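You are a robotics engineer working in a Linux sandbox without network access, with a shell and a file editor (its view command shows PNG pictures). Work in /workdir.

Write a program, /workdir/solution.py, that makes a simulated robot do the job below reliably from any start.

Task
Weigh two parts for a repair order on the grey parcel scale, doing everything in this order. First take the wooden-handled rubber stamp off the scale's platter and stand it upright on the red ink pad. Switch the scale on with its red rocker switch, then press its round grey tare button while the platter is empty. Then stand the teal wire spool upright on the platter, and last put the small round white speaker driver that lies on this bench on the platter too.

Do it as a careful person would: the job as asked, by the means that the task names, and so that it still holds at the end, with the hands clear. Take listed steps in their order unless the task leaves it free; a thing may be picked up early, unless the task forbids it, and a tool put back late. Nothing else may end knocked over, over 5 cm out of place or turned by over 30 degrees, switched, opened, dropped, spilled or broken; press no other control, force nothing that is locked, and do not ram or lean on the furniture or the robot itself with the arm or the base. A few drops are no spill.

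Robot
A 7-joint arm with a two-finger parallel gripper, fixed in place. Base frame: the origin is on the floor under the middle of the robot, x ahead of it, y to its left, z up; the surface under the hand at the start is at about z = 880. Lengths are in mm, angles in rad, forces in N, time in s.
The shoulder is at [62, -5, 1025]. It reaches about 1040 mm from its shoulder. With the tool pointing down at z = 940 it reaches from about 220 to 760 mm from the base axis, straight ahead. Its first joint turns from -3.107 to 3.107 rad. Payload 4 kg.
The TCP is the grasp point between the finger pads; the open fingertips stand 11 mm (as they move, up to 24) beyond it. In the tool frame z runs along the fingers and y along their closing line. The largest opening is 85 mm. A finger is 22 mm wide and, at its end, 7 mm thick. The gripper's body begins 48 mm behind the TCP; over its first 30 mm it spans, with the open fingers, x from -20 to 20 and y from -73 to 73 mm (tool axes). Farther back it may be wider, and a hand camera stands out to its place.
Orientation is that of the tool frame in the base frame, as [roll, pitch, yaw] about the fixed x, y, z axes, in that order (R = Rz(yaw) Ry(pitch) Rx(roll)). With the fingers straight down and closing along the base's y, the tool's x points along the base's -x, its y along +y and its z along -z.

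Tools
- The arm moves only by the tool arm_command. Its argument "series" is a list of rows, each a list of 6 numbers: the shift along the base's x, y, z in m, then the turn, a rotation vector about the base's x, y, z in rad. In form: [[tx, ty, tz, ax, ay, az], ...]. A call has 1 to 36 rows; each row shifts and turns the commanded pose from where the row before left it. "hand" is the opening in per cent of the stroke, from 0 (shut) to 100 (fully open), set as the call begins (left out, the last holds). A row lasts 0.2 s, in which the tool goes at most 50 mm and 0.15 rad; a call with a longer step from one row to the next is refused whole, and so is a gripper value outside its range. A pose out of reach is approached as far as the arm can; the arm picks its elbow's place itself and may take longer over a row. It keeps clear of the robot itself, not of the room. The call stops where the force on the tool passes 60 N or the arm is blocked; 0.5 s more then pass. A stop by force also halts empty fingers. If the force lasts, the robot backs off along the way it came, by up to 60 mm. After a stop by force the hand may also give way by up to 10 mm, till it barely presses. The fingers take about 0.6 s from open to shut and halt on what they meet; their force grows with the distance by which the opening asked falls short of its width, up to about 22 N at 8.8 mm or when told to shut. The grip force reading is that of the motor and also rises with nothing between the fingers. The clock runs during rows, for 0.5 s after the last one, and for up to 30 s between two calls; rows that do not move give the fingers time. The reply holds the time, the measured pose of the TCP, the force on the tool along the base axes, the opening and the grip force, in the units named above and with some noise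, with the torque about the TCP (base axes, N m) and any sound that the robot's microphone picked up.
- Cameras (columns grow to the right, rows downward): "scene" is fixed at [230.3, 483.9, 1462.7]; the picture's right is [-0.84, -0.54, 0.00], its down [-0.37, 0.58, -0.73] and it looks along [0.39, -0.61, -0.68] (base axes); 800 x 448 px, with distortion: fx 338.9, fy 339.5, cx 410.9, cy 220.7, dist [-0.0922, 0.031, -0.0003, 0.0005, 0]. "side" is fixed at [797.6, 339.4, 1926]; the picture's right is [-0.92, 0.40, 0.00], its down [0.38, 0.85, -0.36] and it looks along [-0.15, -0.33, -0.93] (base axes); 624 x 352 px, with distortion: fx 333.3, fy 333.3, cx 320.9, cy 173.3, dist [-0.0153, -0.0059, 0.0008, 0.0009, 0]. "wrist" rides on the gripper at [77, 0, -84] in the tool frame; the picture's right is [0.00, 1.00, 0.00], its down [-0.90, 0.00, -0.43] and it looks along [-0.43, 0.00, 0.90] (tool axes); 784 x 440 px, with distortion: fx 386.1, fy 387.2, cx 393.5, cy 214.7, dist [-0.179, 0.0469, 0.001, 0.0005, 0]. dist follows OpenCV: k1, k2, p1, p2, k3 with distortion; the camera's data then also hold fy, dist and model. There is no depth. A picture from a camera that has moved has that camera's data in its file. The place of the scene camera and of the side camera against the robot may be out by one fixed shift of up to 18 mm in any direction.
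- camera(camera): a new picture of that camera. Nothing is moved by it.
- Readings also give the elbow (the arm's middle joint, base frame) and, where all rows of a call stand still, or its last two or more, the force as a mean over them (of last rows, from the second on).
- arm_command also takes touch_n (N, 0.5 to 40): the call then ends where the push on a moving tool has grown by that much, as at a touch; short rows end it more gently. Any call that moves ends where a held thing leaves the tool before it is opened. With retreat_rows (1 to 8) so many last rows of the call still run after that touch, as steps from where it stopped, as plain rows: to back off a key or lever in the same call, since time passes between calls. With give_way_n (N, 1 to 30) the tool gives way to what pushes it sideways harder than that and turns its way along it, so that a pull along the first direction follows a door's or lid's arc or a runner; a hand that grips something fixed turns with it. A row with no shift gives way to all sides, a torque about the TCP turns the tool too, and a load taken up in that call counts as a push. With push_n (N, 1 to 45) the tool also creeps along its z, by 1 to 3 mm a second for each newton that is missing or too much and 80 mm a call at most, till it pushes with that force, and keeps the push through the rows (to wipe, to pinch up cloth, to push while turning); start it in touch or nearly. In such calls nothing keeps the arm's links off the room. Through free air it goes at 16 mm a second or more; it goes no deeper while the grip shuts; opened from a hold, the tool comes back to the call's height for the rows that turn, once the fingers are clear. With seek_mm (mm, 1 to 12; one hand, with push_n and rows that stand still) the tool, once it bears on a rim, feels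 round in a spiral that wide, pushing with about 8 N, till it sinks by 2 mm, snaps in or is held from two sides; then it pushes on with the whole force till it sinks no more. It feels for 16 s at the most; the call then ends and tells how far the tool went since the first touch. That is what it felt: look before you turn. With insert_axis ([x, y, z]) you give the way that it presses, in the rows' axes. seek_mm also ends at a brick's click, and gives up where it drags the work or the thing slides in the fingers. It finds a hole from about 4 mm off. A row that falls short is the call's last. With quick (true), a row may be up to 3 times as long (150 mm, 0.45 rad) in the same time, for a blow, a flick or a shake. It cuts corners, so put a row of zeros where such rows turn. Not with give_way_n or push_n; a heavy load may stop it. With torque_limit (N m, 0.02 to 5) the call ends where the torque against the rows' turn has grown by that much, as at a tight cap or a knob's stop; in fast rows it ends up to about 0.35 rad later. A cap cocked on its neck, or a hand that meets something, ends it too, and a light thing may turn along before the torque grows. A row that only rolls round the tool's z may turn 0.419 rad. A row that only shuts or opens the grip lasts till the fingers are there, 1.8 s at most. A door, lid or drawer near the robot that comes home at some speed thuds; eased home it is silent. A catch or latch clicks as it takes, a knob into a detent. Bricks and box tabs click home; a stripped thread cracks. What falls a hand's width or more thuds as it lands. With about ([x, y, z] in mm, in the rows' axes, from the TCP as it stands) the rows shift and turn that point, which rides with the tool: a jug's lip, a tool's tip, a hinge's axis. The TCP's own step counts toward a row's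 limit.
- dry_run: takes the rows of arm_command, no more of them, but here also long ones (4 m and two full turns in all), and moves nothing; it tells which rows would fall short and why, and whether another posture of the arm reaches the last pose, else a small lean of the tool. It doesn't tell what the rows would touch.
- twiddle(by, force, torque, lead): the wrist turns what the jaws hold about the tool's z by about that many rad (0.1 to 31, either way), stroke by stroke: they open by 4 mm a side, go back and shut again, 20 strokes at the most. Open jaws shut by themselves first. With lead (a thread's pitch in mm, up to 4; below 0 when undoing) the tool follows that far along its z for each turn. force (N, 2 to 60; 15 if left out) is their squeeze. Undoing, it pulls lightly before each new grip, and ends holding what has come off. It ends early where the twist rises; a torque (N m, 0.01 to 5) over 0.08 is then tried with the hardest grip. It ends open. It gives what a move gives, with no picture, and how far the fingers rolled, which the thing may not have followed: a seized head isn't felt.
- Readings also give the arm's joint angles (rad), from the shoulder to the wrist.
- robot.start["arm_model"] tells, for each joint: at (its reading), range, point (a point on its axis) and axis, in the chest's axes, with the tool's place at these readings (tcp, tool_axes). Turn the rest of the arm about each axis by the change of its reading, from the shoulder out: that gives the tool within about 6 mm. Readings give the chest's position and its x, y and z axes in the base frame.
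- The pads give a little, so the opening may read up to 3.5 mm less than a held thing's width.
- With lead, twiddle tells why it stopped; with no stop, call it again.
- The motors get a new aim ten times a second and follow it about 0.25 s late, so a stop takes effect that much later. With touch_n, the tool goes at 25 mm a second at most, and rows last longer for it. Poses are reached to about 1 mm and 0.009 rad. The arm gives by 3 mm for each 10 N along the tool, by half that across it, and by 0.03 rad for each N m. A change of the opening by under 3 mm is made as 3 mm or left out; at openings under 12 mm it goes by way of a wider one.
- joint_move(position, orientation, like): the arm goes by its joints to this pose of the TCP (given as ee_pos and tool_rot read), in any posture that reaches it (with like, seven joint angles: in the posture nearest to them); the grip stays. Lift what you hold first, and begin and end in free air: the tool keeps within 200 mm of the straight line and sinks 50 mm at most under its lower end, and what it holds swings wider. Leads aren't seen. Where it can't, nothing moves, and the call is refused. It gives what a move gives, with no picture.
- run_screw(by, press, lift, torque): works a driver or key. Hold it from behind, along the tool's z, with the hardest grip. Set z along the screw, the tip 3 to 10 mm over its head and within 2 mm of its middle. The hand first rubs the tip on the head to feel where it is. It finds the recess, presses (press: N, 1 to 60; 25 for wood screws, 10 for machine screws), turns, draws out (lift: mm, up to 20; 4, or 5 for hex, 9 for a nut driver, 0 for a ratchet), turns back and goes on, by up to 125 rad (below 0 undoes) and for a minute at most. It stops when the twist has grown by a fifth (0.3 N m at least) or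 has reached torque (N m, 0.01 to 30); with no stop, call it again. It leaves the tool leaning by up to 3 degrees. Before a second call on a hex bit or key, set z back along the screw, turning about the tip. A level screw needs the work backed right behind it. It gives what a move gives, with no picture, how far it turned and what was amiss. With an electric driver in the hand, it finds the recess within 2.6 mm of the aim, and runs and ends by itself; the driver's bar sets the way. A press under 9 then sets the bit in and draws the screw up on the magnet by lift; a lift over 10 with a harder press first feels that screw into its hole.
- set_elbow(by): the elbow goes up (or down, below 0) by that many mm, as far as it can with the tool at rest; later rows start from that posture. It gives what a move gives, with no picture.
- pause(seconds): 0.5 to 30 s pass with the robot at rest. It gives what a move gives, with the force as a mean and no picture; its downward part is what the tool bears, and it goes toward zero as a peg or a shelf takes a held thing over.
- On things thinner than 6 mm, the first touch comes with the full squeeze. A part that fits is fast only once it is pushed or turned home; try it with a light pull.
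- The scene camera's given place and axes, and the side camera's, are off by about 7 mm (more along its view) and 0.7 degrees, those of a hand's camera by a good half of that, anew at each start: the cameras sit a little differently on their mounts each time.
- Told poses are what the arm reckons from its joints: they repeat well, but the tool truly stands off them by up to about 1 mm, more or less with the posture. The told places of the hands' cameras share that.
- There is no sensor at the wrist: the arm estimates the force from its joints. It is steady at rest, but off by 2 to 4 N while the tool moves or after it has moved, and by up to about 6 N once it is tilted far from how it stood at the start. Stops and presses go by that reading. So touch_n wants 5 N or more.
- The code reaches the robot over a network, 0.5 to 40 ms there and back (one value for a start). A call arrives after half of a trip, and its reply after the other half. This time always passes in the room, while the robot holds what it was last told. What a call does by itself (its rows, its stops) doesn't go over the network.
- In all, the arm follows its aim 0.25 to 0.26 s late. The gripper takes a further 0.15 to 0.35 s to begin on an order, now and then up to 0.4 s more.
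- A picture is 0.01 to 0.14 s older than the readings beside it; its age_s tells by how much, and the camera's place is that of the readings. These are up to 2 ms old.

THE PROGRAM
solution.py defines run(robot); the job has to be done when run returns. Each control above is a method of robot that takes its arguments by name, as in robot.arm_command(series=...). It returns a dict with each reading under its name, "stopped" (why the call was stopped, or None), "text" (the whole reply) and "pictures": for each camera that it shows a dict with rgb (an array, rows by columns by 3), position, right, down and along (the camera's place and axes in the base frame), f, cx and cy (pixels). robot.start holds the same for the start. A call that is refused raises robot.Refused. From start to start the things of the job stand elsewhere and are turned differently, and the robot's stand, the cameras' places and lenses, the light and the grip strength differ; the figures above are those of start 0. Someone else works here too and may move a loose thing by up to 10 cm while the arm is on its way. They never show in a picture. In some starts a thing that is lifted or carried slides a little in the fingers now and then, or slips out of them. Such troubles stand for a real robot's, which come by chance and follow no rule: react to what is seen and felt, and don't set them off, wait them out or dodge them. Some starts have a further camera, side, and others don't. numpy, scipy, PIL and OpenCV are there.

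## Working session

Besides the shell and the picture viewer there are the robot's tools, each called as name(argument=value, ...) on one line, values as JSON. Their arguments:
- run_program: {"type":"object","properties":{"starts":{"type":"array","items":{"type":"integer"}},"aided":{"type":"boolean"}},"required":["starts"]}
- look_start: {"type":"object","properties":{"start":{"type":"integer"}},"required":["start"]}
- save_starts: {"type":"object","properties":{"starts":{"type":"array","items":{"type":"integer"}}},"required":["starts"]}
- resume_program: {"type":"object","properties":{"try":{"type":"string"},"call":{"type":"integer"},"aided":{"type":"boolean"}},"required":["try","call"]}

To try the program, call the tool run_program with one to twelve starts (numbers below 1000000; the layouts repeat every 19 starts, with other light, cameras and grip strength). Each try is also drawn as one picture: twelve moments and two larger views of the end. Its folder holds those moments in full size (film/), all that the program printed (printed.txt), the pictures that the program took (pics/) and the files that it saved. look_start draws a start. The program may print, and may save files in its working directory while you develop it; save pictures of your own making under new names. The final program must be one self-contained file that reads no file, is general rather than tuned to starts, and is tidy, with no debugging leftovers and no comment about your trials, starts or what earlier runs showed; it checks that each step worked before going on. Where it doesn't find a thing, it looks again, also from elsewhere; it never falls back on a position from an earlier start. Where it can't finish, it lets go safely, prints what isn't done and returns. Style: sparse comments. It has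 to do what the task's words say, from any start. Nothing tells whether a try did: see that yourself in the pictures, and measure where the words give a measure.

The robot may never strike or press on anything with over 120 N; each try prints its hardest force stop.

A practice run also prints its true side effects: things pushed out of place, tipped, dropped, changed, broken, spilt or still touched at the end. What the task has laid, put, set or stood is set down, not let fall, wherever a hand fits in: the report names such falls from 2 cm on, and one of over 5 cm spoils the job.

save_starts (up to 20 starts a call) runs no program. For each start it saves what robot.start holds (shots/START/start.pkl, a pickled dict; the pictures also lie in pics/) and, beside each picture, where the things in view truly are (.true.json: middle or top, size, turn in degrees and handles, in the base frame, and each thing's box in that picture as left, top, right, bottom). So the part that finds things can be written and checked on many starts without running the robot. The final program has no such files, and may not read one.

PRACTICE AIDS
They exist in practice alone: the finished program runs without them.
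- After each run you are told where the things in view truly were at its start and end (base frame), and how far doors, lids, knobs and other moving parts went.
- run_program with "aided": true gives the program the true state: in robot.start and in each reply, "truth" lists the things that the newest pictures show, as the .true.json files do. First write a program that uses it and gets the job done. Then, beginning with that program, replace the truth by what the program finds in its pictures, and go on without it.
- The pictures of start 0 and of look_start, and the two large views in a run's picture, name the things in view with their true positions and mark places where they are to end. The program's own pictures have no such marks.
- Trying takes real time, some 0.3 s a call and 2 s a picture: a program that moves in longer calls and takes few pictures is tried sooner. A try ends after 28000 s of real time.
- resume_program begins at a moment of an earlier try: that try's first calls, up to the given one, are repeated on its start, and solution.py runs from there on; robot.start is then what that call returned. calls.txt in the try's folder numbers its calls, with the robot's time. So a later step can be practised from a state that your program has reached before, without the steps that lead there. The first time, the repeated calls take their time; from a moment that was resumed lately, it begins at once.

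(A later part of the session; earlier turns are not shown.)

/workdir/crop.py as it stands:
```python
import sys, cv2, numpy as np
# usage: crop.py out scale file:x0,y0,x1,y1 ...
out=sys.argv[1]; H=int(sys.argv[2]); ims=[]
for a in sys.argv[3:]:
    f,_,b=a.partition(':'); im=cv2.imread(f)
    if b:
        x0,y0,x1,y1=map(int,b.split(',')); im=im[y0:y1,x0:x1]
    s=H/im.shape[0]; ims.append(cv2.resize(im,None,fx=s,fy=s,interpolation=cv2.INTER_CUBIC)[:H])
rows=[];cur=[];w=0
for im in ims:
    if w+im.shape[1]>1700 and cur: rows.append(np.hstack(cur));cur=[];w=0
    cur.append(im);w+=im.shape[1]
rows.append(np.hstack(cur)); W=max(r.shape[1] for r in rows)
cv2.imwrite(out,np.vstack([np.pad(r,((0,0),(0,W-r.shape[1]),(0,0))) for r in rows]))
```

```bash
cd /workdir; ls runs/002_start0 runs/002_start0/pics | head -80; cut -c1-420 runs/002_start0/printed.txt | grep -v "^name\|^truth"; head -5 runs/002_start0/calls.txt | cut -c1-300
```

```text
runs/002_start0:
calls.txt
film
film.png
log.pkl
pics
printed.txt
solution.py

runs/002_start0/pics:
000_scene.json
000_scene.png
000_side.json
000_side.png
000_wrist.json
000_wrist.png
002_wrist.json
002_wrist.png
004_wrist.json
004_wrist.png
007_wrist.json
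007_wrist.png
009_wrist.json
009_wrist.png
011_wrist.json
011_wrist.png
012_scene.json
012_scene.png
014_wrist.json
014_wrist.png
018_wrist.json
018_wrist.png
020_wrist.json
020_wrist.png
021_scene.json
021_scene.png
024_wrist.json
024_wrist.png
027_wrist.json
027_wrist.png
029_wrist.json
029_wrist.png
030_scene.json
030_scene.png
032_wrist.json
032_wrist.png
034_wrist.json
034_wrist.png
037_wrist.json
037_wrist.png
dict_keys(['rubber stamp', 'ink pad', 'parcel scale power switch', 'parcel scale tare button', 'teal wire spool', 'parcel scale platter', 'small 4 ohm driver'])
go [ 450 -150 1230] 4 -> [449.7, -151.0, 1229.7] [-3.142, -0.002, 3.142] None [-0.007, 0.319, 0.63, 0.92, -0.201, 1.955, -2.606] [-1.3, -1.0, -0.5] [] 1.4
time_s: 1.4
ee_pos: [449.7, -151.0, 1229.7]
tool_rot: [-3.142, -0.002, 3.142]
force: [-1.3, -1.0, -0.5]
torque: [0.17, -0.08, -0.14]
grip_width: 85.2
grip_force: 0.1
joint angles: [-0.007, 0.319, 0.63, 0.92, -0.201, 1.955, -2.606]
elbow: [195.9, -6.9, 1423.1]
joints allow a turn about the tool's z of: [0.524, -5.934]
chest position: [-0.0, -0.1, 1025.1]
chest axes: [[1.0, 0.0, 0.0001], [0.0, 1.0, 0.0], [-0.0001, 0.0, 1.0]]
taken dict_keys(['stopped', 'text', 'taken', 'truth', 'pictures'])
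go [ 450  100 1230] 7 -> [450.1, 100.4, 1229.1] [-3.14, 0.004, 3.142] None [0.93, 0.363, 1.19, 0.997, -0.367, 1.976, -3.056] [-0.3, -0.2, -0.5] [] 4.3
go [ 450  350 1230] 7 -> [449.8, 159.3, 1227.4] [3.141, 0.014, -3.14] None [1.077, 0.496, 1.463, 0.949, -0.567, 2.047, -3.061] [-0.1, 0.6, -0.5] [] 5.3
go [ 579.  431. 1047.] 9 -> [474.0, 210.3, 1190.7] [3.14, 0.015, -3.133] None [1.093, 0.653, 1.585, 0.946, -0.763, 2.047, -3.06] [-0.5, 0.3, -0.6] [] 7.0
go [639. 431. 987.] 9 -> [638.0, 431.1, 987.6] [-3.14, 0.296, -2.504] None [1.011, 1.042, 1.299, 0.806, -1.124, 1.478, -2.735] [0.8, -0.4, 0.9] [] 9.4
go [489. 431. 927.] 6 -> [508.4, 431.4, 934.4] [-3.131, 0.566, -3.052] None [1.607, 1.475, 2.04, 1.562, -1.506, 1.475, -3.061] [-1.2, -2.2, -0.7] [] 12.0
go [ 489.  431. 1097.] 5 -> [505.9, 431.1, 938.2] [-3.136, 0.553, -3.056] None [1.604, 1.461, 2.04, 1.555, -1.497, 1.487, -3.061] [-0.3, -1.2, 0.3] [] 12.9
go [ 436.  161. 1037.] 8 -> [436.5, 162.0, 1035.3] [-3.14, -0.004, -3.136] None [1.267, 0.925, 1.916, 1.616, -0.883, 1.819, -2.583] [-0.3, 0.1, 0.1] [] 15.8
go [436. 161. 967.] 2 -> [436.9, 160.8, 967.3] [3.138, 0.0, 3.138] None [1.267, 1.007, 1.847, 1.77, -0.963, 1.693, -2.524] [-0.8, 0.9, -0.2] [] 16.8
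go [ 436.  161. 1067.] 3 -> [435.9, 161.7, 1068.2] [-3.138, 0.003, -3.137] None [1.276, 0.86, 1.92, 1.541, -0.834, 1.848, -2.632] [0.3, -0.2, -1.0] [] 18.0
go [ 586. -220. 1096.] 11 -> [585.0, -221.0, 1094.8] [3.138, -0.002, 3.138] None [0.0, 0.838, 1.311, 0.78, -0.869, 1.922, -2.337] [-0.7, 0.6, 0.0] [] 20.9
go [ 586. -240.  996.] 3 -> [585.6, -239.6, 996.2] [-3.14, 0.005, 3.142] None [0.066, 0.92, 1.307, 1.065, -0.887, 1.681, -2.194] [-0.1, -0.5, -0.1] [] 22.1
go [ 586. -270.  966.] 2 -> [587.2, -269.7, 966.0] [-3.14, -0.005, -3.141] None [-0.003, 0.97, 1.271, 1.045, -0.906, 1.644, -2.161] [-0.1, 0.8, 0.3] [] 23.0
go [ 556. -220. 1036.] 5 -> [555.4, -219.7, 1036.0] [-3.14, 0.501, -3.136] None [0.314, 0.578, 1.403, 1.703, -1.079, 1.213, -1.808] [0.5, -0.4, -0.6] [] 24.7
go [ 678. -221. 1079.] 5 -> [670.1, -221.0, 1075.5] [-3.138, 0.03, 3.138] None [-0.279, 1.016, 1.14, 0.141, -1.077, 2.033, -2.726] [-0.1, 0.1, -0.1] [] 27.1
go [ 728. -221. 1079.] 2 -> [672.4, -220.8, 1075.6] [-3.138, 0.033, 3.138] None [-0.326, 1.037, 1.075, 0.037, -1.066, 2.056, -2.787] [-1.0, -0.5, -0.1] [] 28.3
{'stopped': None, 'text': 'would fall short: row 1 (row 1: joint 4, 6 at its end (1 is at the shoulder); short by 298.0 mm and 0.0 rad; no clear posture reaches the last pose from here)', 'would fall short': 'row 1 (row 1: joint 4, 6 at its end (1 is at the shoulder); short by 298.0 mm and 0.0 rad; no clear posture reaches the last pose from here)', 'truth': [{'name': 'rubber stamp', 'centre': [678.0, -221.0, 969.0],
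1 1.4 s arm_command
2 1.4 s camera
3 4.3 s arm_command
4 4.3 s camera
5 5.3 s arm_command
```

```bash
cd /workdir; p=runs/002_start0/pics; python3 crop.py v/a.png 440 $p/011_wrist.png $p/014_wrist.png $p/020_wrist.png $p/027_wrist.png $p/029_wrist.png $p/034_wrist.png
```

```text
(no output)
```

View /workdir/v/a.png

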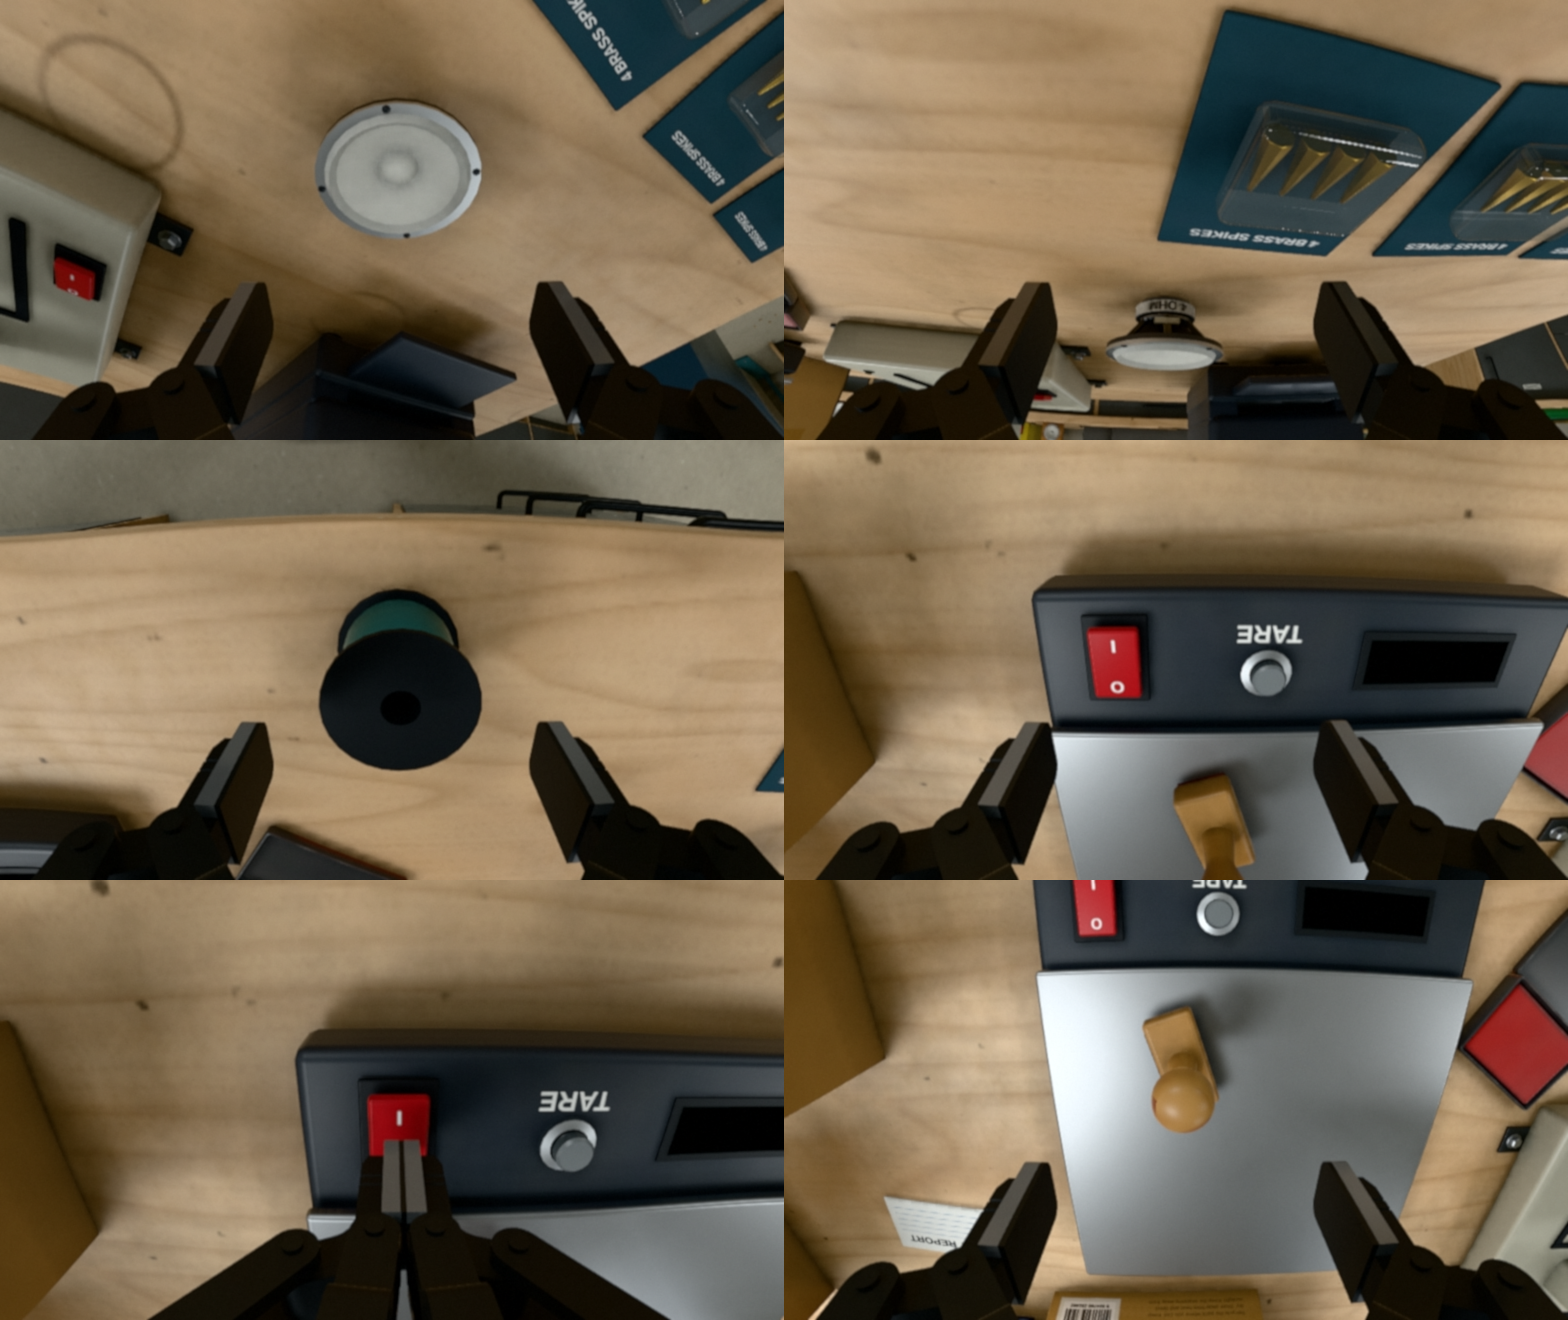

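```bash
cd /workdir; mkdir -p src; cat > src/x_base.py <<'E'
import numpy as np, pickle, cv2
from scipy.spatial.transform import Rotation as Rot
def rz(a): return Rot.from_euler('z',a).as_matrix()
def orient(az=0,tilt=0,roll=0):
    return rz(az)@Rot.from_euler('y',-tilt).as_matrix()@np.diag([1.,-1,-1])@rz(roll)
def azim(p): return np.arctan2(p[1],p[0]-60)
class Kin:
    def __init__(s,start):
        m=start['arm_model']; C=np.array(start['chest axes']).T; o=np.array(start['chest position'])
        s.q0=np.array(m['at']); s.pt=np.array(m['point'])@C.T+o; s.ax=np.array(m['axis'])@C.T
        s.ax/=np.linalg.norm(s.ax,axis=1)[:,None]
        s.tcp=C@m['tcp']+o; s.R=Rot.from_matrix(C@np.array(m['tool_axes']).T).as_matrix()
    def fk(s,q):
        R=np.eye(3); t=np.zeros(3); P=[];A=[]
        for a,p,d in zip(s.ax,s.pt,q-s.q0):
            P.append(R@p+t);A.append(R@a)
            Q=cv2.Rodrigues(a*d)[0]; t=t+R@(p-Q@p); R=R@Q
        return R@s.tcp+t,R@s.R,np.array(P),np.array(A)
    def ik(s,p,R):
        w=p-309.5*R[:,2]; q=np.array([azim(w),0.5,0,1.2,0,1.2,0.])
        q[6]=(np.arctan2(-R[0,1],R[1,1])+np.pi-q[0]+np.pi)%(2*np.pi)-np.pi
        idx=[0,1,3,4,5,6]
        for _ in range(40):
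            t,Q,P,A=s.fk(q); e=np.r_[(p-t)/300,cv2.Rodrigues(R@Q.T)[0].ravel()]
            if np.abs(e).max()<1e-3: return q
            J=np.c_[np.cross(A,t-P)/300,A].T[:,idx]
            d=np.linalg.solve(J.T@J+1e-4*np.eye(6),J.T@e); q[idx]+=d*min(1,0.5/np.abs(d).max())
        return None
class A:
    def __init__(s,r): s.r=r; s.last=r.start; s.n=0; s.log=[]; s.k=Kin(r.start)
    def pose(s): return np.array(s.last['ee_pos']),Rot.from_euler('xyz',s.last['tool_rot']).as_matrix()
    def show(s,w,p=None):
        l=s.last; print(w,None if p is None else np.round(p,1),'->',l['ee_pos'],l['stopped'],l['joint angles'],'F',l['force'],'w',l['grip_width'],l['grip_force'],'t',l['time_s'],{k:l[k] for k in l if k not in('truth','text','pictures','ee_pos','stopped','joint angles','force','grip_width','grip_force','time_s','tool_rot','torque','elbow','chest position','chest axes',"joints allow a turn about the tool's z of")})
    def go(s,p,R,step=40,**kw):
        p0,R0=s.pose(); d=np.array(p)-p0; w=Rot.from_matrix(R@R0.T).as_rotvec()
        n=int(max(1,np.ceil(np.linalg.norm(d)/step),np.ceil(np.linalg.norm(w)/0.12)))
        s.last=s.r.arm_command(series=[list(map(float,np.r_[d/n/1000,w/n]))]*n,**kw); s.show('go',p)
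    def hand(s,h,n=3):
        s.last=s.r.arm_command(series=[[0]*6]*n,hand=h); s.show('hand')
    def jump(s,p,R):
        p=np.array(p,float); q=s.k.ik(p,R); print('like',q.round(2))
        s.last=s.r.joint_move(position=p.tolist(),orientation=Rot.from_matrix(R).as_euler('xyz').tolist(),like=q.tolist()); s.show('jump',p)
    def shot(s,c='wrist'):
        r=s.r.camera(camera=c); s.log.append(dict(r,state={k:v for k,v in s.last.items() if k not in('truth','pictures')})); return r
    def save(s): pickle.dump(s.log,open('log.pkl','wb'))
def polar(az,r,z): return np.array([60+r*np.cos(az),r*np.sin(az),z])
E
cat > src/x2.py <<'E'
def run(robot):
    a=A(robot)
    T={t['name']:t for t in robot.start['truth'] if 'top' in t or t['name']!='ink pad'}
    a.jump(polar(-0.35,480,1230),orient(-0.35,0.6)); a.shot()
    for az in (0.0,0.35,0.7):
        a.go(polar(az,480,1230),orient(az,0.6)); a.shot()
    a.go(polar(0.7,480,1230),orient(0.7,1.2)); a.shot()
    a.go(polar(0.35,480,1230),orient(0.35,1.2)); a.shot()
    a.go(polar(0.35,480,1350),orient(0.7,2.0)); a.shot()
    a.go(polar(0.0,480,1230),orient(0.0,0.6))
    d=np.array(T['rubber stamp']['handles'][0]); R=orient(azim(d),0.3)
    a.go(d+[-100,0,30],orient(azim(d),1.3),hand=100); a.shot()
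    a.go(d-R[:,2]*80,R,hand=70); a.shot()
    a.go(d,R,step=15); a.shot(); a.hand(0,5); a.shot(); a.shot('scene')
    a.go(d+[0,0,80],R,step=20); a.shot()
    pad=np.array(T['ink pad']['top']); turn=np.radians((T['ink pad']['yaw']-T['rubber stamp']['yaw']+90)%180-90); R=rz(turn)@R
    a.go(pad+[0,0,170],R); a.shot()
    a.go(pad+[0,0,61+12],R,step=20); a.shot()
    a.go(pad+[0,0,61-6],R,step=3,touch_n=6); a.shot()
    a.hand(70,5); a.go(a.pose()[0]-R[:,2]*70,R,step=20); a.shot()
    d=np.array(T['parcel scale power switch']['handles'][0]); R=orient(0,0.0)
    a.go(d+[0,0,150],R,hand=0); a.shot()
    a.go(d+[0,0,40],R); a.shot()
    a.go(d+[0,0,14],R,step=2,touch_n=8); a.shot()
    a.go(d+[0,0,80],R); a.shot()
    d=np.array(T['parcel scale tare button']['handles'][0])
    a.go(d+[0,0,40],R); a.shot()
    a.go(d+[0,0,14],R,step=2,touch_n=8); a.shot()
    a.go(d+[0,0,80],R); a.shot()
    a.go(d+[0,0,150],R,hand=100)
    plat=np.array(T['parcel scale platter']['top'])
    for name,h,off in(('teal wire spool',40,[-50,-50,0]),('small 4 ohm driver',33,[-50,60,0])):
        d=np.array(T[name]['centre']); d[2]=880+h; R=orient(azim(d),0.3)
        a.go(polar(azim(d),min(480,np.hypot(d[0]-60,d[1])),1100),R,hand=100)
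        a.go(d-R[:,2]*80,R); a.shot()
        a.go(d,R,step=15); a.shot(); a.hand(0,5); a.shot(); a.shot('scene')
        a.go(d+[0,0,80],R,step=20); a.shot()
        a.go(polar(azim(d),480,1080),R)
        g=plat+off+[0,0,h]; R=orient(azim(g),0.3)
        a.go(polar(azim(g),480,1080),R); a.go(g+[0,0,60],R); a.shot()
        a.go(g+[0,0,12],R,step=20); a.go(g+[0,0,-6],R,step=3,touch_n=6); a.shot()
        a.hand(100,5); a.go(a.pose()[0]-R[:,2]*80,R,step=20); a.shot()
    a.go(polar(azim(g),480,1100),orient(azim(g),0.6)); a.shot()
    a.save()
E
cat src/x_base.py src/x2.py > solution.py
```

```text
(no output)
```

run_program(starts=[0], aided=true)

```text
start 0: the program ran to its end; ended at 108 s after 92 calls; force stops 0; side effects: none; picture: runs/003_start0/film.png
truly, at the start (base frame, mm): rubber stamp middle [678.0, -221.0, 969.0], turned 18.0 degrees; ink pad top [682.0, 66.0, 894.0], turned 58.0 degrees; parcel scale power switch middle [586.0, -270.0, 926.0], turned to -7.0 degrees (shut -7.0, open 7.0); parcel scale tare button middle [593.0, -200.0, 928.0], slid to -0.0 (shut 0.0, open 4.0); teal wire spool middle [436.0, 161.0, 907.0], turned -53.0 degrees; parcel scale platter top [758.0, -170.0, 930.0], turned -90.0 degrees; small 4 ohm driver middle [639.0, 431.0, 897.0], turned -91.0 degrees
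truly, at the end (base frame, mm): rubber stamp middle [682.0, 66.0, 933.0], turned 58.0 degrees; ink pad top [682.0, 66.0, 894.0], turned 58.0 degrees; parcel scale power switch middle [586.0, -270.0, 926.0], turned to 7.0 degrees (shut -7.0, open 7.0); parcel scale tare button middle [593.0, -200.0, 928.0], slid to -0.0 (shut 0.0, open 4.0); teal wire spool middle [710.0, -220.0, 957.0], turned -95.0 degrees; parcel scale platter top [758.0, -170.0, 930.0], turned -90.0 degrees; small 4 ohm driver middle [639.0, 431.0, 897.0], turned -91.0 degrees; parcel scale middle [723.0, -170.0, 905.0], turned -90.0 degrees; ink pad middle [651.0, 85.0, 888.0], turned 58.0 degrees; open gift carton left flap middle [620.0, -454.0, 1022.0], turned to 125.0 degrees (shut 0.0, open 150.0); blister sealer lever middle [821.0, 174.0, 1196.0], turned to -0.0 degrees (shut 0.0, open 75.0); blister sealer ram middle [830.0, 230.0, 1028.0], slid to -0.0 (shut 0.0, open 52.0)
truly, parts that move: parcel scale power switch turns from -7 (shut) to 7 (open) degrees: -7 at the start, -7 to 7 on the way, 7 at the end; parcel scale tare button slides from 0 (shut) to 4 (open) mm: -0 at the start, -0 to 3.2 on the way, -0 at the end; open gift carton left flap turns from 0 (shut) to 150 (open) degrees: 125 at the start, 125 to 125 on the way, 125 at the end; blister sealer lever turns from 0 (shut) to 75 (open) degrees: -0 at the start, -0 to -0 on the way, -0 at the end; blister sealer ram slides from 0 (shut) to 52 (open) mm: -0 at the start, -0 to -0 on the way, -0 at the end; blister sealer power switch turns from -7 (shut) to 7 (open) degrees: -7 at the start, -7 to -7 on the way, -7 at the end; open gift carton right flap turns from 0 (shut) to 150 (open) degrees: 125 at the start, 125 to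 125 on the way, 125 at the end; cards drawer slides from 0 (shut) to 384 (open) mm: 0 at the start, 0 to 0 on the way, 0 at the end
. ] -> [684.9, -212.3, 1044.7] None [2.496, -0.709, 2.506, 0.995, 0.461, 1.253, -0.211] F [-0.7, -0.8, -0.5] w 85.2 0.0 t 84.8 {}
go [ 445.   286.6 1100. ] -> [446.2, 286.9, 1099.9] None [2.899, -0.311, 2.009, 1.546, 0.37, 1.176, -0.29] F [0.2, -0.9, -0.3] w 85.2 0.1 t 88.4 {}
go [620.  416.9 989.4] -> [524.4, 343.6, 1050.7] None [3.06, -0.873, 1.578, 1.36, 1.072, 1.464, -0.684] F [-0.9, -0.1, -1.2] w 85.2 0.2 t 90.2 {'out of reach, approached as far as the arm can': 'row 4 (row 4: joint 1 at its end (1 is at the shoulder); short by 30.0 mm and 0.0 rad)'}
go [639. 431. 913.] -> [527.1, 344.2, 1049.8] None [3.063, -0.874, 1.583, 1.353, 1.073, 1.463, -0.681] F [0.3, -0.8, 0.4] w 85.2 0.0 t 91.0 {'out of reach, approached as far as the arm can': 'row 1 (row 1: joint 1 at its end (1 is at the shoulder); short by 12.0 mm and 0.0 rad)'}
hand None -> [527.0, 344.2, 1049.8] None [3.063, -0.874, 1.583, 1.353, 1.073, 1.463, -0.681] F [0.2, -0.9, 0.5] w 0.0 14.9 t 93.4 {'mean force': [0.25, -0.88, 0.44]}
go [639. 431. 993.] -> [527.9, 344.8, 1049.8] None [3.065, -0.876, 1.585, 1.349, 1.075, 1.464, -0.679] F [0.5, 0.1, 0.5] w 0.0 15.0 t 94.2 {'out of reach, approached as far as the arm can': 'row 1 (row 1: joint 1 at its end (1 is at the shoulder); short by 18.0 mm and 0.0 rad)'}
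go [ 445.   286.6 1080. ] -> [445.0, 286.1, 1079.8] None [2.813, -0.733, 1.384, 1.614, 0.934, 1.442, -0.773] F [-0.8, 0.8, 0.7] w 0.0 15.1 t 95.4 {}
go [ 533.2  -80.3 1080. ] -> [533.3, -80.2, 1079.1] None [2.039, -0.81, 1.311, 1.604, 1.005, 1.531, -0.829] F [-1.1, 1.4, 0.0] w 0.0 15.2 t 97.9 {}
go [ 708. -110. 1023.] -> [707.8, -109.0, 1023.0] None [2.44, -1.025, 1.625, 1.073, 1.216, 1.531, -0.564] F [-1.4, 0.1, -0.5] w 0.0 14.4 t 99.4 {}
go [ 708. -110.  975.] -> [707.8, -110.5, 975.6] None [2.405, -1.068, 1.656, 1.201, 1.26, 1.433, -0.646] F [-0.8, -0.4, 0.3] w 0.0 14.4 t 100.6 {}
go [ 708. -110.  957.] -> [708.1, -109.6, 956.5] None [2.398, -1.094, 1.667, 1.227, 1.271, 1.405, -0.653] F [-1.7, -0.4, 0.2] w 0.0 14.7 t 102.5 {}
hand None -> [708.1, -109.5, 956.8] None [2.398, -1.094, 1.667, 1.227, 1.271, 1.405, -0.653] F [-1.7, -0.4, 0.0] w 85.2 0.0 t 104.9 {'mean force': [-1.66, -0.41, 0.0]}
go [ 684.8 -105.5 1033.2] -> [684.9, -105.7, 1033.3] None [2.384, -0.993, 1.587, 1.168, 1.201, 1.529, -0.614] F [-0.6, -1.6, -0.1] w 85.2 0.1 t 106.2 {}
go [ 533.2  -80.3 1100. ] -> [532.8, -80.4, 1099.1] None [1.827, -0.761, 1.138, 1.878, 1.176, 1.288, -1.009] F [0.2, -1.3, -0.4] w 85.2 0.0 t 108.0 {}
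```

```bash
cd /workdir; cut -c1-330 runs/003_start0/printed.txt | head -44
```

```text
like [-0.35 -0.02  0.    1.46 -0.    1.1   0.  ]
jump [ 510.9 -164.6 1230. ] -> [510.3, -164.8, 1230.1] None [-0.195, -0.019, 0.157, 1.461, -0.002, 1.101, 0.005] F [0.2, -0.7, -1.2] w 85.2 0.0 t 9.2 {}
go [ 540.    0. 1230.] -> [540.5, -0.1, 1230.2] None [-0.023, -0.014, -0.021, 1.457, 0.0, 1.098, 0.003] F [-0.4, -0.5, 0.3] w 85.2 0.0 t 11.5 {}
go [ 510.9  164.6 1230. ] -> [511.1, 164.6, 1230.7] None [0.148, -0.009, -0.195, 1.447, -0.005, 1.105, 0.005] F [-0.4, -0.3, 0.2] w 85.2 0.1 t 13.1 {}
go [ 427.1  309.2 1230. ] -> [426.4, 309.5, 1229.5] None [0.318, -0.01, -0.37, 1.457, -0.014, 1.091, 0.016] F [0.1, 0.8, -0.2] w 85.2 0.1 t 14.7 {}
go [ 427.1  309.2 1230. ] -> [427.2, 309.0, 1230.2] None [0.59, -0.264, -0.072, 2.117, -0.454, 0.101, 0.45] F [0.2, -1.3, 0.2] w 85.2 0.1 t 17.1 {}
go [ 510.9  164.6 1230. ] -> [510.8, 164.0, 1230.0] None [0.311, -0.265, -0.016, 2.129, -0.407, 0.075, 0.403] F [-1.1, -1.2, 0.6] w 85.2 0.1 t 18.6 {}
go [ 510.9  164.6 1350. ] -> [510.9, 166.0, 1349.9] None [1.831, -0.709, 1.299, 2.356, 0.414, -0.897, 0.342] F [-1.3, -2.1, 1.1] w 85.2 0.0 t 21.1 {}
go [ 540.    0. 1230.] -> [538.6, -1.3, 1230.7] None [0.578, -0.04, 0.56, 1.475, 0.03, 1.101, -0.01] F [-0.6, -0.9, -1.0] w 85.2 0.1 t 24.3 {}
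go [ 578. -221. 1021.] -> [578.3, -220.7, 1020.3] None [1.97, -0.604, 2.288, 2.445, -0.061, -1.028, 0.476] F [-0.5, -2.9, -0.2] w 85.2 0.0 t 28.4 {}
go [ 655.7 -213.  1067.4] -> [655.9, -212.6, 1067.2] None [2.573, -0.59, 2.779, 1.056, 0.225, 1.232, -0.098] F [-0.1, 0.2, -0.6] w 60.0 0.1 t 32.6 {}
go [ 678. -221.  991.] -> [678.2, -221.6, 991.3] None [2.487, -0.71, 2.592, 1.148, 0.419, 1.082, -0.213] F [-1.6, 0.2, -0.5] w 60.0 0.1 t 34.4 {}
hand None -> [678.1, -221.5, 991.3] None [2.485, -0.709, 2.592, 1.148, 0.419, 1.08, -0.215] F [-1.6, 0.0, -0.5] w 31.2 21.9 t 36.5 {'mean force': [-1.58, 0.08, -0.55]}
go [ 678. -221. 1071.] -> [678.4, -221.1, 1070.6] None [2.512, -0.682, 2.569, 0.935, 0.398, 1.311, -0.166] F [-0.4, 0.5, -2.4] w 31.2 21.8 t 38.0 {}
go [ 682.   66. 1064.] -> [682.5, 66.3, 1064.1] None [2.798, -0.642, 2.382, 1.101, 0.417, 1.246, 0.03] F [0.1, -0.5, 0.0] w 31.2 21.7 t 40.1 {}
go [682.  66. 967.] -> [681.7, 66.0, 967.4] None [2.772, -0.702, 2.412, 1.328, 0.469, 0.983, -0.019] F [-0.9, 0.3, -0.1] w 31.2 21.6 t 41.7 {}
go [682.  66. 949.] -> [682.3, 65.8, 955.2] stopped in row 7: the force on the tool changed by as much as was asked; the commanded pose now lies on the row's line, as far along as the tool got [2.77, -0.716, 2.41, 1.347, 0.487, 0.955, -0.031] F [-0.5, -0.3, 0.0] w 31.2 21.2 t 44.0 {'stopped in row 7': "the force on the tool chan
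hand None -> [682.3, 65.8, 955.2] None [2.77, -0.716, 2.41, 1.347, 0.487, 0.955, -0.031] F [-0.5, 0.0, -0.6] w 59.7 0.1 t 45.9 {'mean force': [-0.45, -0.03, -0.57]}
go [ 662.9   58.6 1022.1] -> [662.9, 58.0, 1021.9] None [2.719, -0.621, 2.353, 1.297, 0.429, 1.094, 0.012] F [0.4, 0.4, -0.4] w 59.7 0.1 t 47.3 {}
go [ 574. -270. 1080.] -> [573.6, -269.4, 1080.6] None [2.384, -0.75, 2.47, 0.757, 0.442, 1.742, 0.312] F [-0.6, 0.1, 0.4] w 0.0 17.7 t 49.7 {}
go [ 574. -270.  970.] -> [574.0, -269.8, 969.1] None [2.316, -0.777, 2.477, 1.096, 0.454, 1.405, 0.232] F [-0.3, 0.0, 0.3] w 0.0 17.8 t 50.9 {}
go [ 574. -270.  944.] -> [573.5, -269.8, 951.9] stopped in row 13: the force on the tool changed by as much as was asked; the commanded pose now lies on the row's line, as far along as the tool got [2.316, -0.784, 2.494, 1.134, 0.45, 1.356, 0.229] F [-1.2, -0.6, 1.7] w 0.0 12.1 t 54.1 {'heard': 'click', 'stopped in row 13': "th
go [ 574. -270. 1010.] -> [574.2, -269.8, 1010.5] None [2.323, -0.756, 2.452, 1.002, 0.452, 1.515, 0.257] F [-0.5, 0.9, -0.4] w 0.0 17.7 t 55.1 {}
go [ 593. -200.  971.] -> [593.2, -199.8, 969.9] None [2.429, -0.754, 2.468, 1.141, 0.457, 1.393, 0.098] F [-1.1, -1.3, -1.4] w 0.0 18.1 t 56.3 {}
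go [ 593. -200.  945.] -> [593.4, -200.0, 951.3] stopped in row 13: the force on the tool changed by as much as was asked; the commanded pose now lies on the row's line, as far along as the tool got [2.419, -0.764, 2.475, 1.187, 0.454, 1.333, 0.093] F [0.4, -0.2, 1.5] w 0.0 12.1 t 59.8 {'heard': 'click', 'stopped in row 13': "th
go [ 593. -200. 1011.] -> [592.6, -200.1, 1009.8] None [2.423, -0.733, 2.431, 1.056, 0.449, 1.496, 0.108] F [-0.5, 0.1, -1.3] w 0.0 17.7 t 60.8 {}
go [ 593. -200. 1081.] -> [593.0, -199.5, 1081.3] None [2.478, -0.714, 2.442, 0.834, 0.442, 1.707, 0.162] F [-0.1, -1.2, -0.9] w 85.2 0.1 t 62.2 {}
go [ 436.  161. 1100.] -> [435.6, 159.6, 1099.7] None [2.436, 0.024, 2.119, 1.742, -0.049, 1.112, 0.103] F [1.3, -1.5, -0.6] w 85.2 0.0 t 64.8 {}
go [414.3 151.7 996.4] -> [415.1, 153.1, 997.7] None [2.41, -0.056, 2.019, 2.053, 0.058, 0.77, -0.017] F [-0.2, 0.0, 0.1] w 85.2 0.1 t 65.9 {}
go [436. 161. 920.] -> [435.5, 160.1, 918.6] None [2.77, -0.309, 2.265, 2.143, 0.49, 0.548, -0.426] F [-0.1, -0.5, 0.4] w 85.2 0.0 t 67.7 {}
hand None -> [435.2, 160.1, 918.6] None [2.768, -0.304, 2.265, 2.15, 0.492, 0.538, -0.428] F [-0.4, 0.6, 0.1] w 58.5 21.4 t 69.8 {'mean force': [-0.43, 0.51, 0.22]}
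go [ 436.  161. 1000.] -> [436.5, 161.0, 1000.9] None [2.527, -0.147, 2.072, 1.988, 0.187, 0.789, -0.141] F [-1.4, -0.6, -2.4] w 58.5 21.4 t 71.5 {}
go [ 501.3  188.9 1080. ] -> [502.4, 188.6, 1079.9] None [2.728, -0.286, 2.131, 1.599, 0.319, 1.103, -0.243] F [0.7, -1.0, -2.7] w 58.5 22.4 t 72.6 {}
go [ 514.5 -154.3 1080. ] -> [513.2, -154.2, 1080.2] None [2.169, -0.22, 2.407, 1.606, 0.188, 1.072, -0.119] F [-0.7, 0.1, -1.9] w 58.5 21.6 t 75.0 {}
go [ 708. -220. 1030.] -> [708.4, -220.1, 1030.9] None [2.531, -0.784, 2.517, 0.895, 0.485, 1.278, -0.201] F [-1.1, -0.2, -2.7] w 58.8 21.2 t 77.4 {}
go [ 708. -220.  982.] -> [708.0, -220.4, 981.0] None [2.499, -0.805, 2.51, 1.033, 0.511, 1.134, -0.243] F [0.0, -0.5, -3.6] w 58.8 22.0 t 79.4 {}
go [ 708. -220.  964.] -> [708.3, -219.9, 968.7] stopped in row 6: the force on the tool changed by as much as was asked; the commanded pose now lies on the row's line, as far along as the tool got [2.506, -0.803, 2.534, 1.07, 0.506, 1.087, -0.25] F [-1.3, -1.1, -1.2] w 58.5 21.4 t 81.3 {'stopped in row 6': "the force on the too
hand None -> [708.4, -219.9, 968.6] None [2.506, -0.805, 2.534, 1.07, 0.506, 1.087, -0.25] F [-1.4, -1.1, 0.5] w 85.2 0.0 t 83.3 {'mean force': [-1.36, -1.09, 0.34]}
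go [ 686.  -212.3 1045. ] -> [684.9, -212.3, 1044.7] None [2.496, -0.709, 2.506, 0.995, 0.461, 1.253, -0.211] F [-0.7, -0.8, -0.5] w 85.2 0.0 t 84.8 {}
go [ 445.   286.6 1100. ] -> [446.2, 286.9, 1099.9] None [2.899, -0.311, 2.009, 1.546, 0.37, 1.176, -0.29] F [0.2, -0.9, -0.3] w 85.2 0.1 t 88.4 {}
go [620.  416.9 989.4] -> [524.4, 343.6, 1050.7] None [3.06, -0.873, 1.578, 1.36, 1.072, 1.464, -0.684] F [-0.9, -0.1, -1.2] w 85.2 0.2 t 90.2 {'out of reach, approached as far as the arm can': 'row 4 (row 4: joint 1 at its end (1 is at the shoulder); short by 30.0 mm and 0.0 rad)'}
go [639. 431. 913.] -> [527.1, 344.2, 1049.8] None [3.063, -0.874, 1.583, 1.353, 1.073, 1.463, -0.681] F [0.3, -0.8, 0.4] w 85.2 0.0 t 91.0 {'out of reach, approached as far as the arm can': 'row 1 (row 1: joint 1 at its end (1 is at the shoulder); short by 12.0 mm and 0.0 rad)'}
hand None -> [527.0, 344.2, 1049.8] None [3.063, -0.874, 1.583, 1.353, 1.073, 1.463, -0.681] F [0.2, -0.9, 0.5] w 0.0 14.9 t 93.4 {'mean force': [0.25, -0.88, 0.44]}
go [639. 431. 993.] -> [527.9, 344.8, 1049.8] None [3.065, -0.876, 1.585, 1.349, 1.075, 1.464, -0.679] F [0.5, 0.1, 0.5] w 0.0 15.0 t 94.2 {'out of reach, approached as far as the arm can': 'row 1 (row 1: joint 1 at its end (1 is at the shoulder); short by 18.0 mm and 0.0 rad)'}
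```

```bash
cd /workdir; cat > lg.py <<'E'
import sys,pickle,cv2,numpy as np
# usage: lg.py run H idx...
L=pickle.load(open(f'runs/{sys.argv[1]}/log.pkl','rb')); H=int(sys.argv[2]); ims=[]
for a in sys.argv[3:]:
    i,_,b=a.partition(':'); im=list(L[int(i)]['pictures'].values())[0]['rgb'][...,::-1]
    if b:
        x0,y0,x1,y1=map(int,b.split(',')); im=im[y0:y1,x0:x1]
    s=H/im.shape[0]; im=cv2.resize(im,None,fx=s,fy=s,interpolation=cv2.INTER_CUBIC if s>1 else cv2.INTER_AREA)[:H].copy()
    cv2.putText(im,i,(5,20),0,0.7,(0,255,255),2); ims.append(im)
rows=[];cur=[];w=0
for im in ims:
    if w+im.shape[1]>1700 and cur: rows.append(np.hstack(cur));cur=[];w=0
    cur.append(im);w+=im.shape[1]
rows.append(np.hstack(cur)); W=max(r.shape[1] for r in rows)
cv2.imwrite('v/a.png',np.vstack([np.pad(r,((0,0),(0,W-r.shape[1]),(0,0))) for r in rows]))
E
python3 lg.py 003_start0 300 0 1 2 3 4 6 7 8 10 14 16 17 19 20 21 23 24 25
```

```text
(no output)
```

View /workdir/v/a.png

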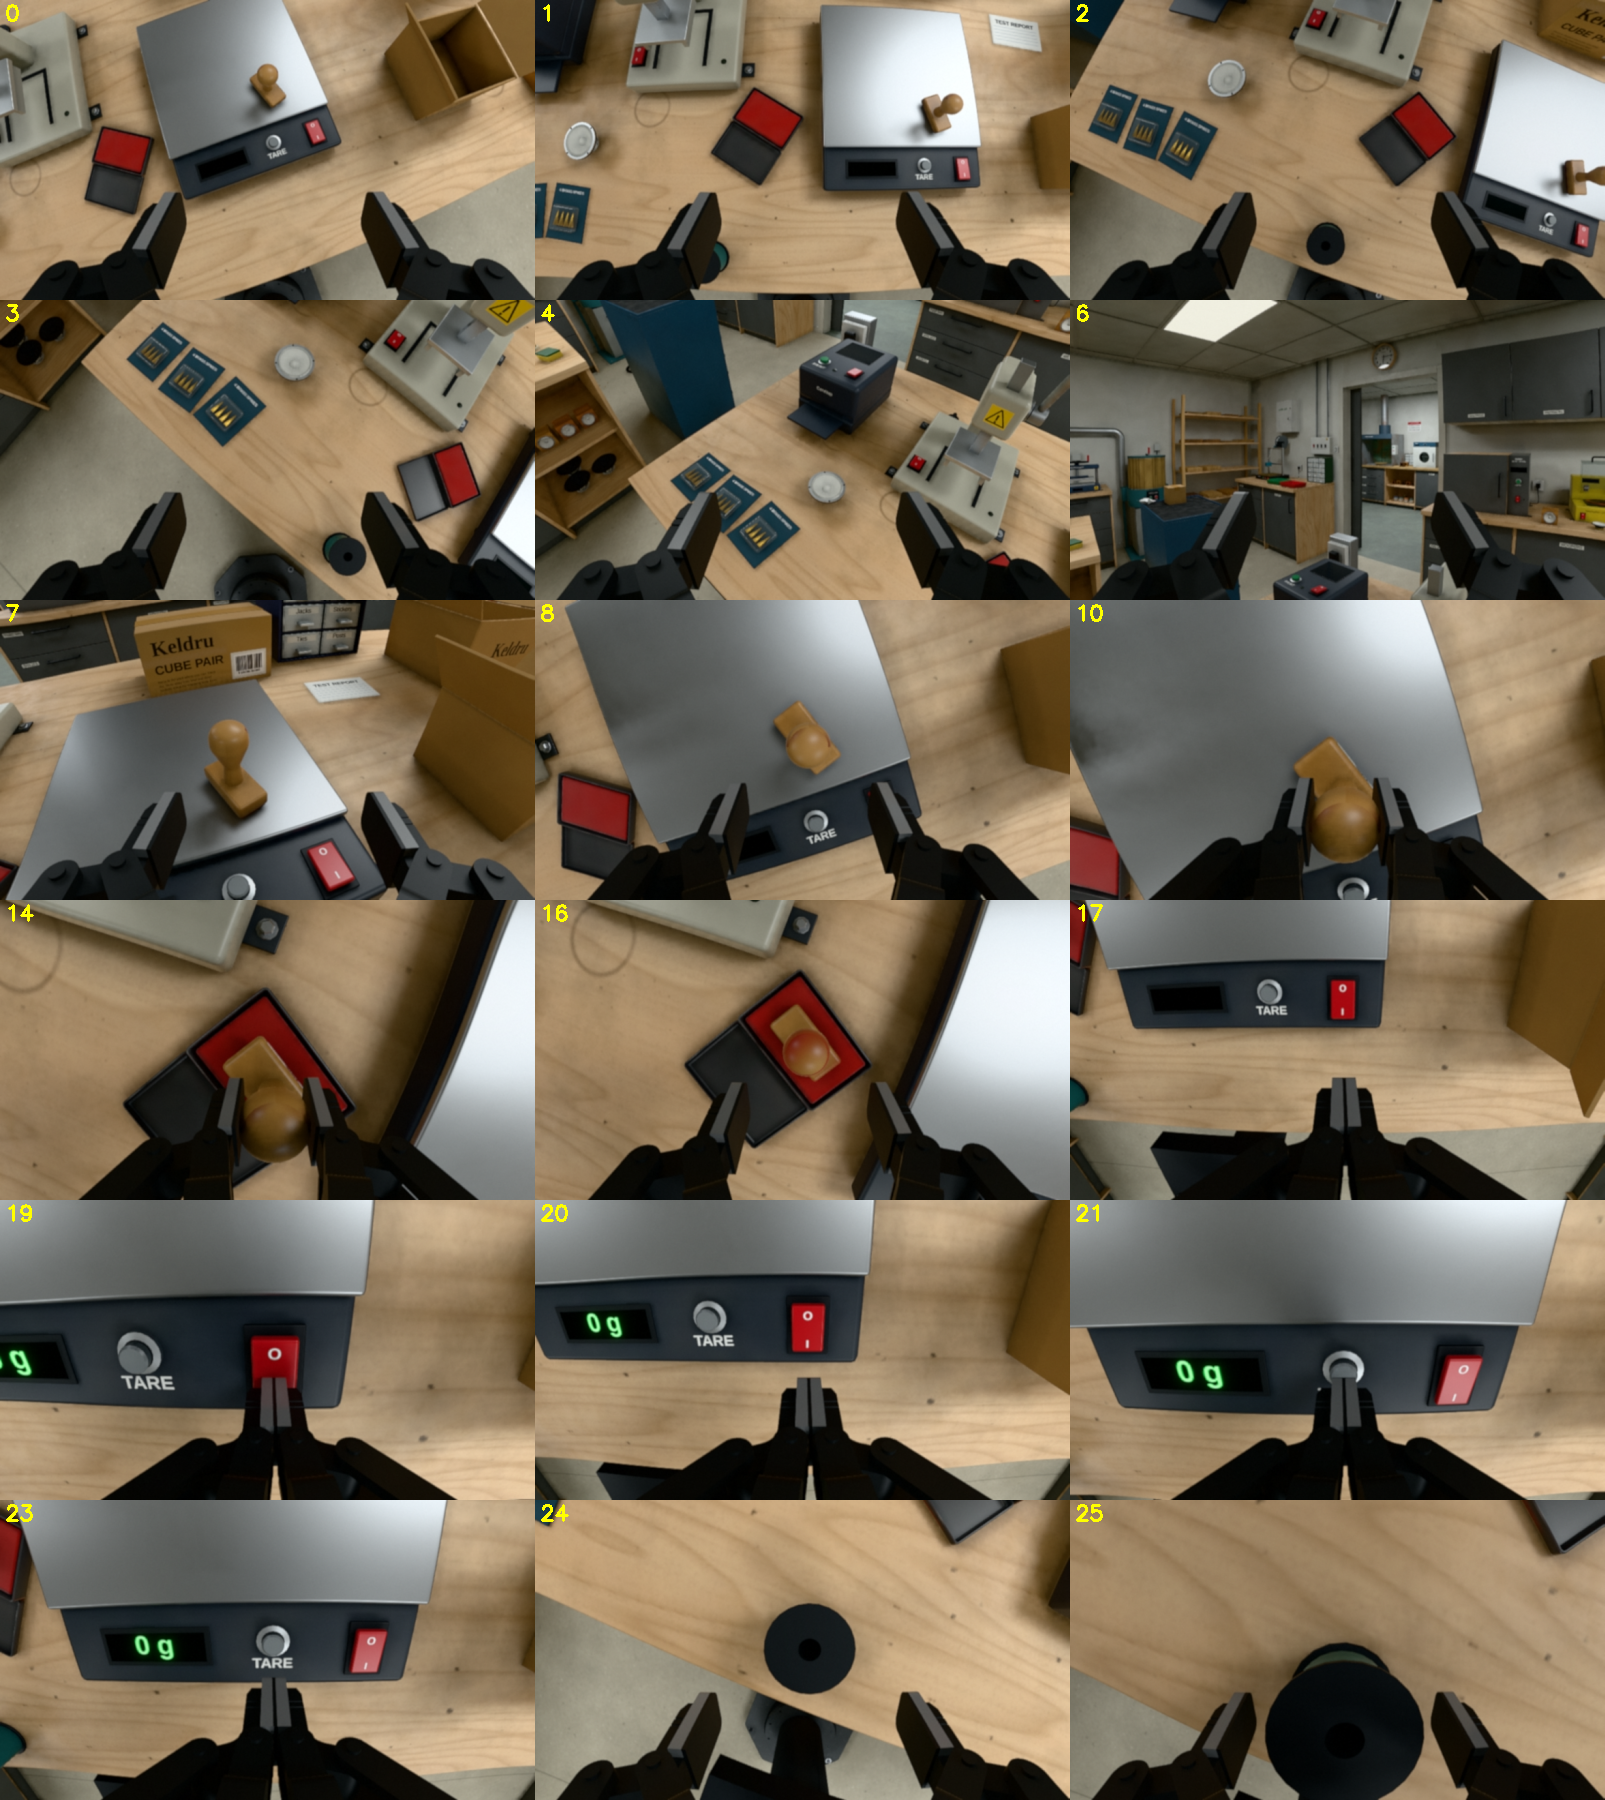

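```bash
cd /workdir; cat > dev.py <<'E'
import pickle,cv2,numpy as np
def proj(p,X):
    X=np.asarray(X,float); d=X-p['position']; z=d@p['along']; x=d@p['right']/z; y=d@p['down']/z
    k1,k2,p1,p2,_=p['dist']; r=x*x+y*y; g=1+k1*r+k2*r*r
    return np.stack([p['f']*(x*g+2*p1*x*y+p2*(r+2*x*x))+p['cx'],p['fy']*(y*g+p1*(r+2*y*y)+2*p2*x*y)+p['cy']],-1)
def ortho(p,x0,x1,y0,y1,z,s=2,grid=50):
    xs=np.arange(x1,x0,-1/s); ys=np.arange(y1,y0,-1/s)
    X=np.stack(np.broadcast_arrays(xs[:,None],ys[None],z),-1); u=proj(p,X).astype(np.float32)
    im=cv2.remap(p['rgb'][...,::-1].copy(),u[...,0],u[...,1],cv2.INTER_CUBIC)
    if grid:
        o=im.copy()
        for x in range(int(np.ceil(x0/grid))*grid,int(x1),grid):
            r=int((x1-x)*s); cv2.line(o,(0,r),(9999,r),(255,255,0),1); cv2.putText(im,str(x),(0,r-2),0,0.4,(0,255,255),1); cv2.putText(o,str(x),(0,r-2),0,0.4,(0,255,255),1)
        for y in range(int(np.ceil(y0/grid))*grid,int(y1),grid):
            c=int((y1-y)*s); cv2.line(o,(c,0),(c,9999),(255,255,0),1); cv2.putText(im,str(y),(c+2,12),0,0.4,(0,255,255),1); cv2.putText(o,str(y),(c+2,12),0,0.4,(0,255,255),1)
        im=cv2.addWeighted(im,0.6,o,0.4,0)
    return im
def box(im,p,b,col=(0,255,0),s=1):
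    c=[[b[0][i],b[1][j],b[2][k]] for i in(0,1) for j in(0,1) for k in(0,1)]
    for i in range(8):
        for j in range(i):
            if bin(i^j).count('1')==1:
                X=np.linspace(c[i],c[j],10)
                if ((X-p['position'])@p['along']).min()>20: cv2.polylines(im,[((proj(p,X)+.5)*s).astype(np.int32)],False,col,1)
def load(run): return pickle.load(open(f'runs/{run}/log.pkl','rb'))
def pic(e): return list(e['pictures'].values())[0]
def tile(ims,n):
    ims=list(ims); H=max(i.shape[0] for i in ims); W=max(i.shape[1] for i in ims)
    ims=[np.pad(i,((0,H-i.shape[0]),(0,W-i.shape[1]),(0,0))) for i in ims]
    while len(ims)%n: ims.append(ims[0]*0)
    return np.vstack([np.hstack(ims[i:i+n]) for i in range(0,len(ims),n)])
E
python3 - <<'E'
from dev import *
L=load('003_start0')
B=[[(760,1020),(115,345),(880,922)],[(795,1010),(200,260),(1060,1140)],[(785,875),(175,285),(975,1000)],[(775,880),(160,190),(1080,1295)],[(800,1050),(520,700),(880,1030)],[(740,800),(550,670),(880,915)]]
ims=[]
for p in [pic(L[4]),pic(L[5]),pickle.load(open('shots/0/start.pkl','rb'))['pictures']['scene']]:
    im=p['rgb'][...,::-1].copy()
    for b in B: box(im,p,b)
    ims.append(im)
ims.append(ortho(pic(L[23]),540,660,-330,-10,925,s=2.5,grid=20))
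cv2.imwrite('v/a.png',tile(ims,2))
E
```

```text
(no output)
```

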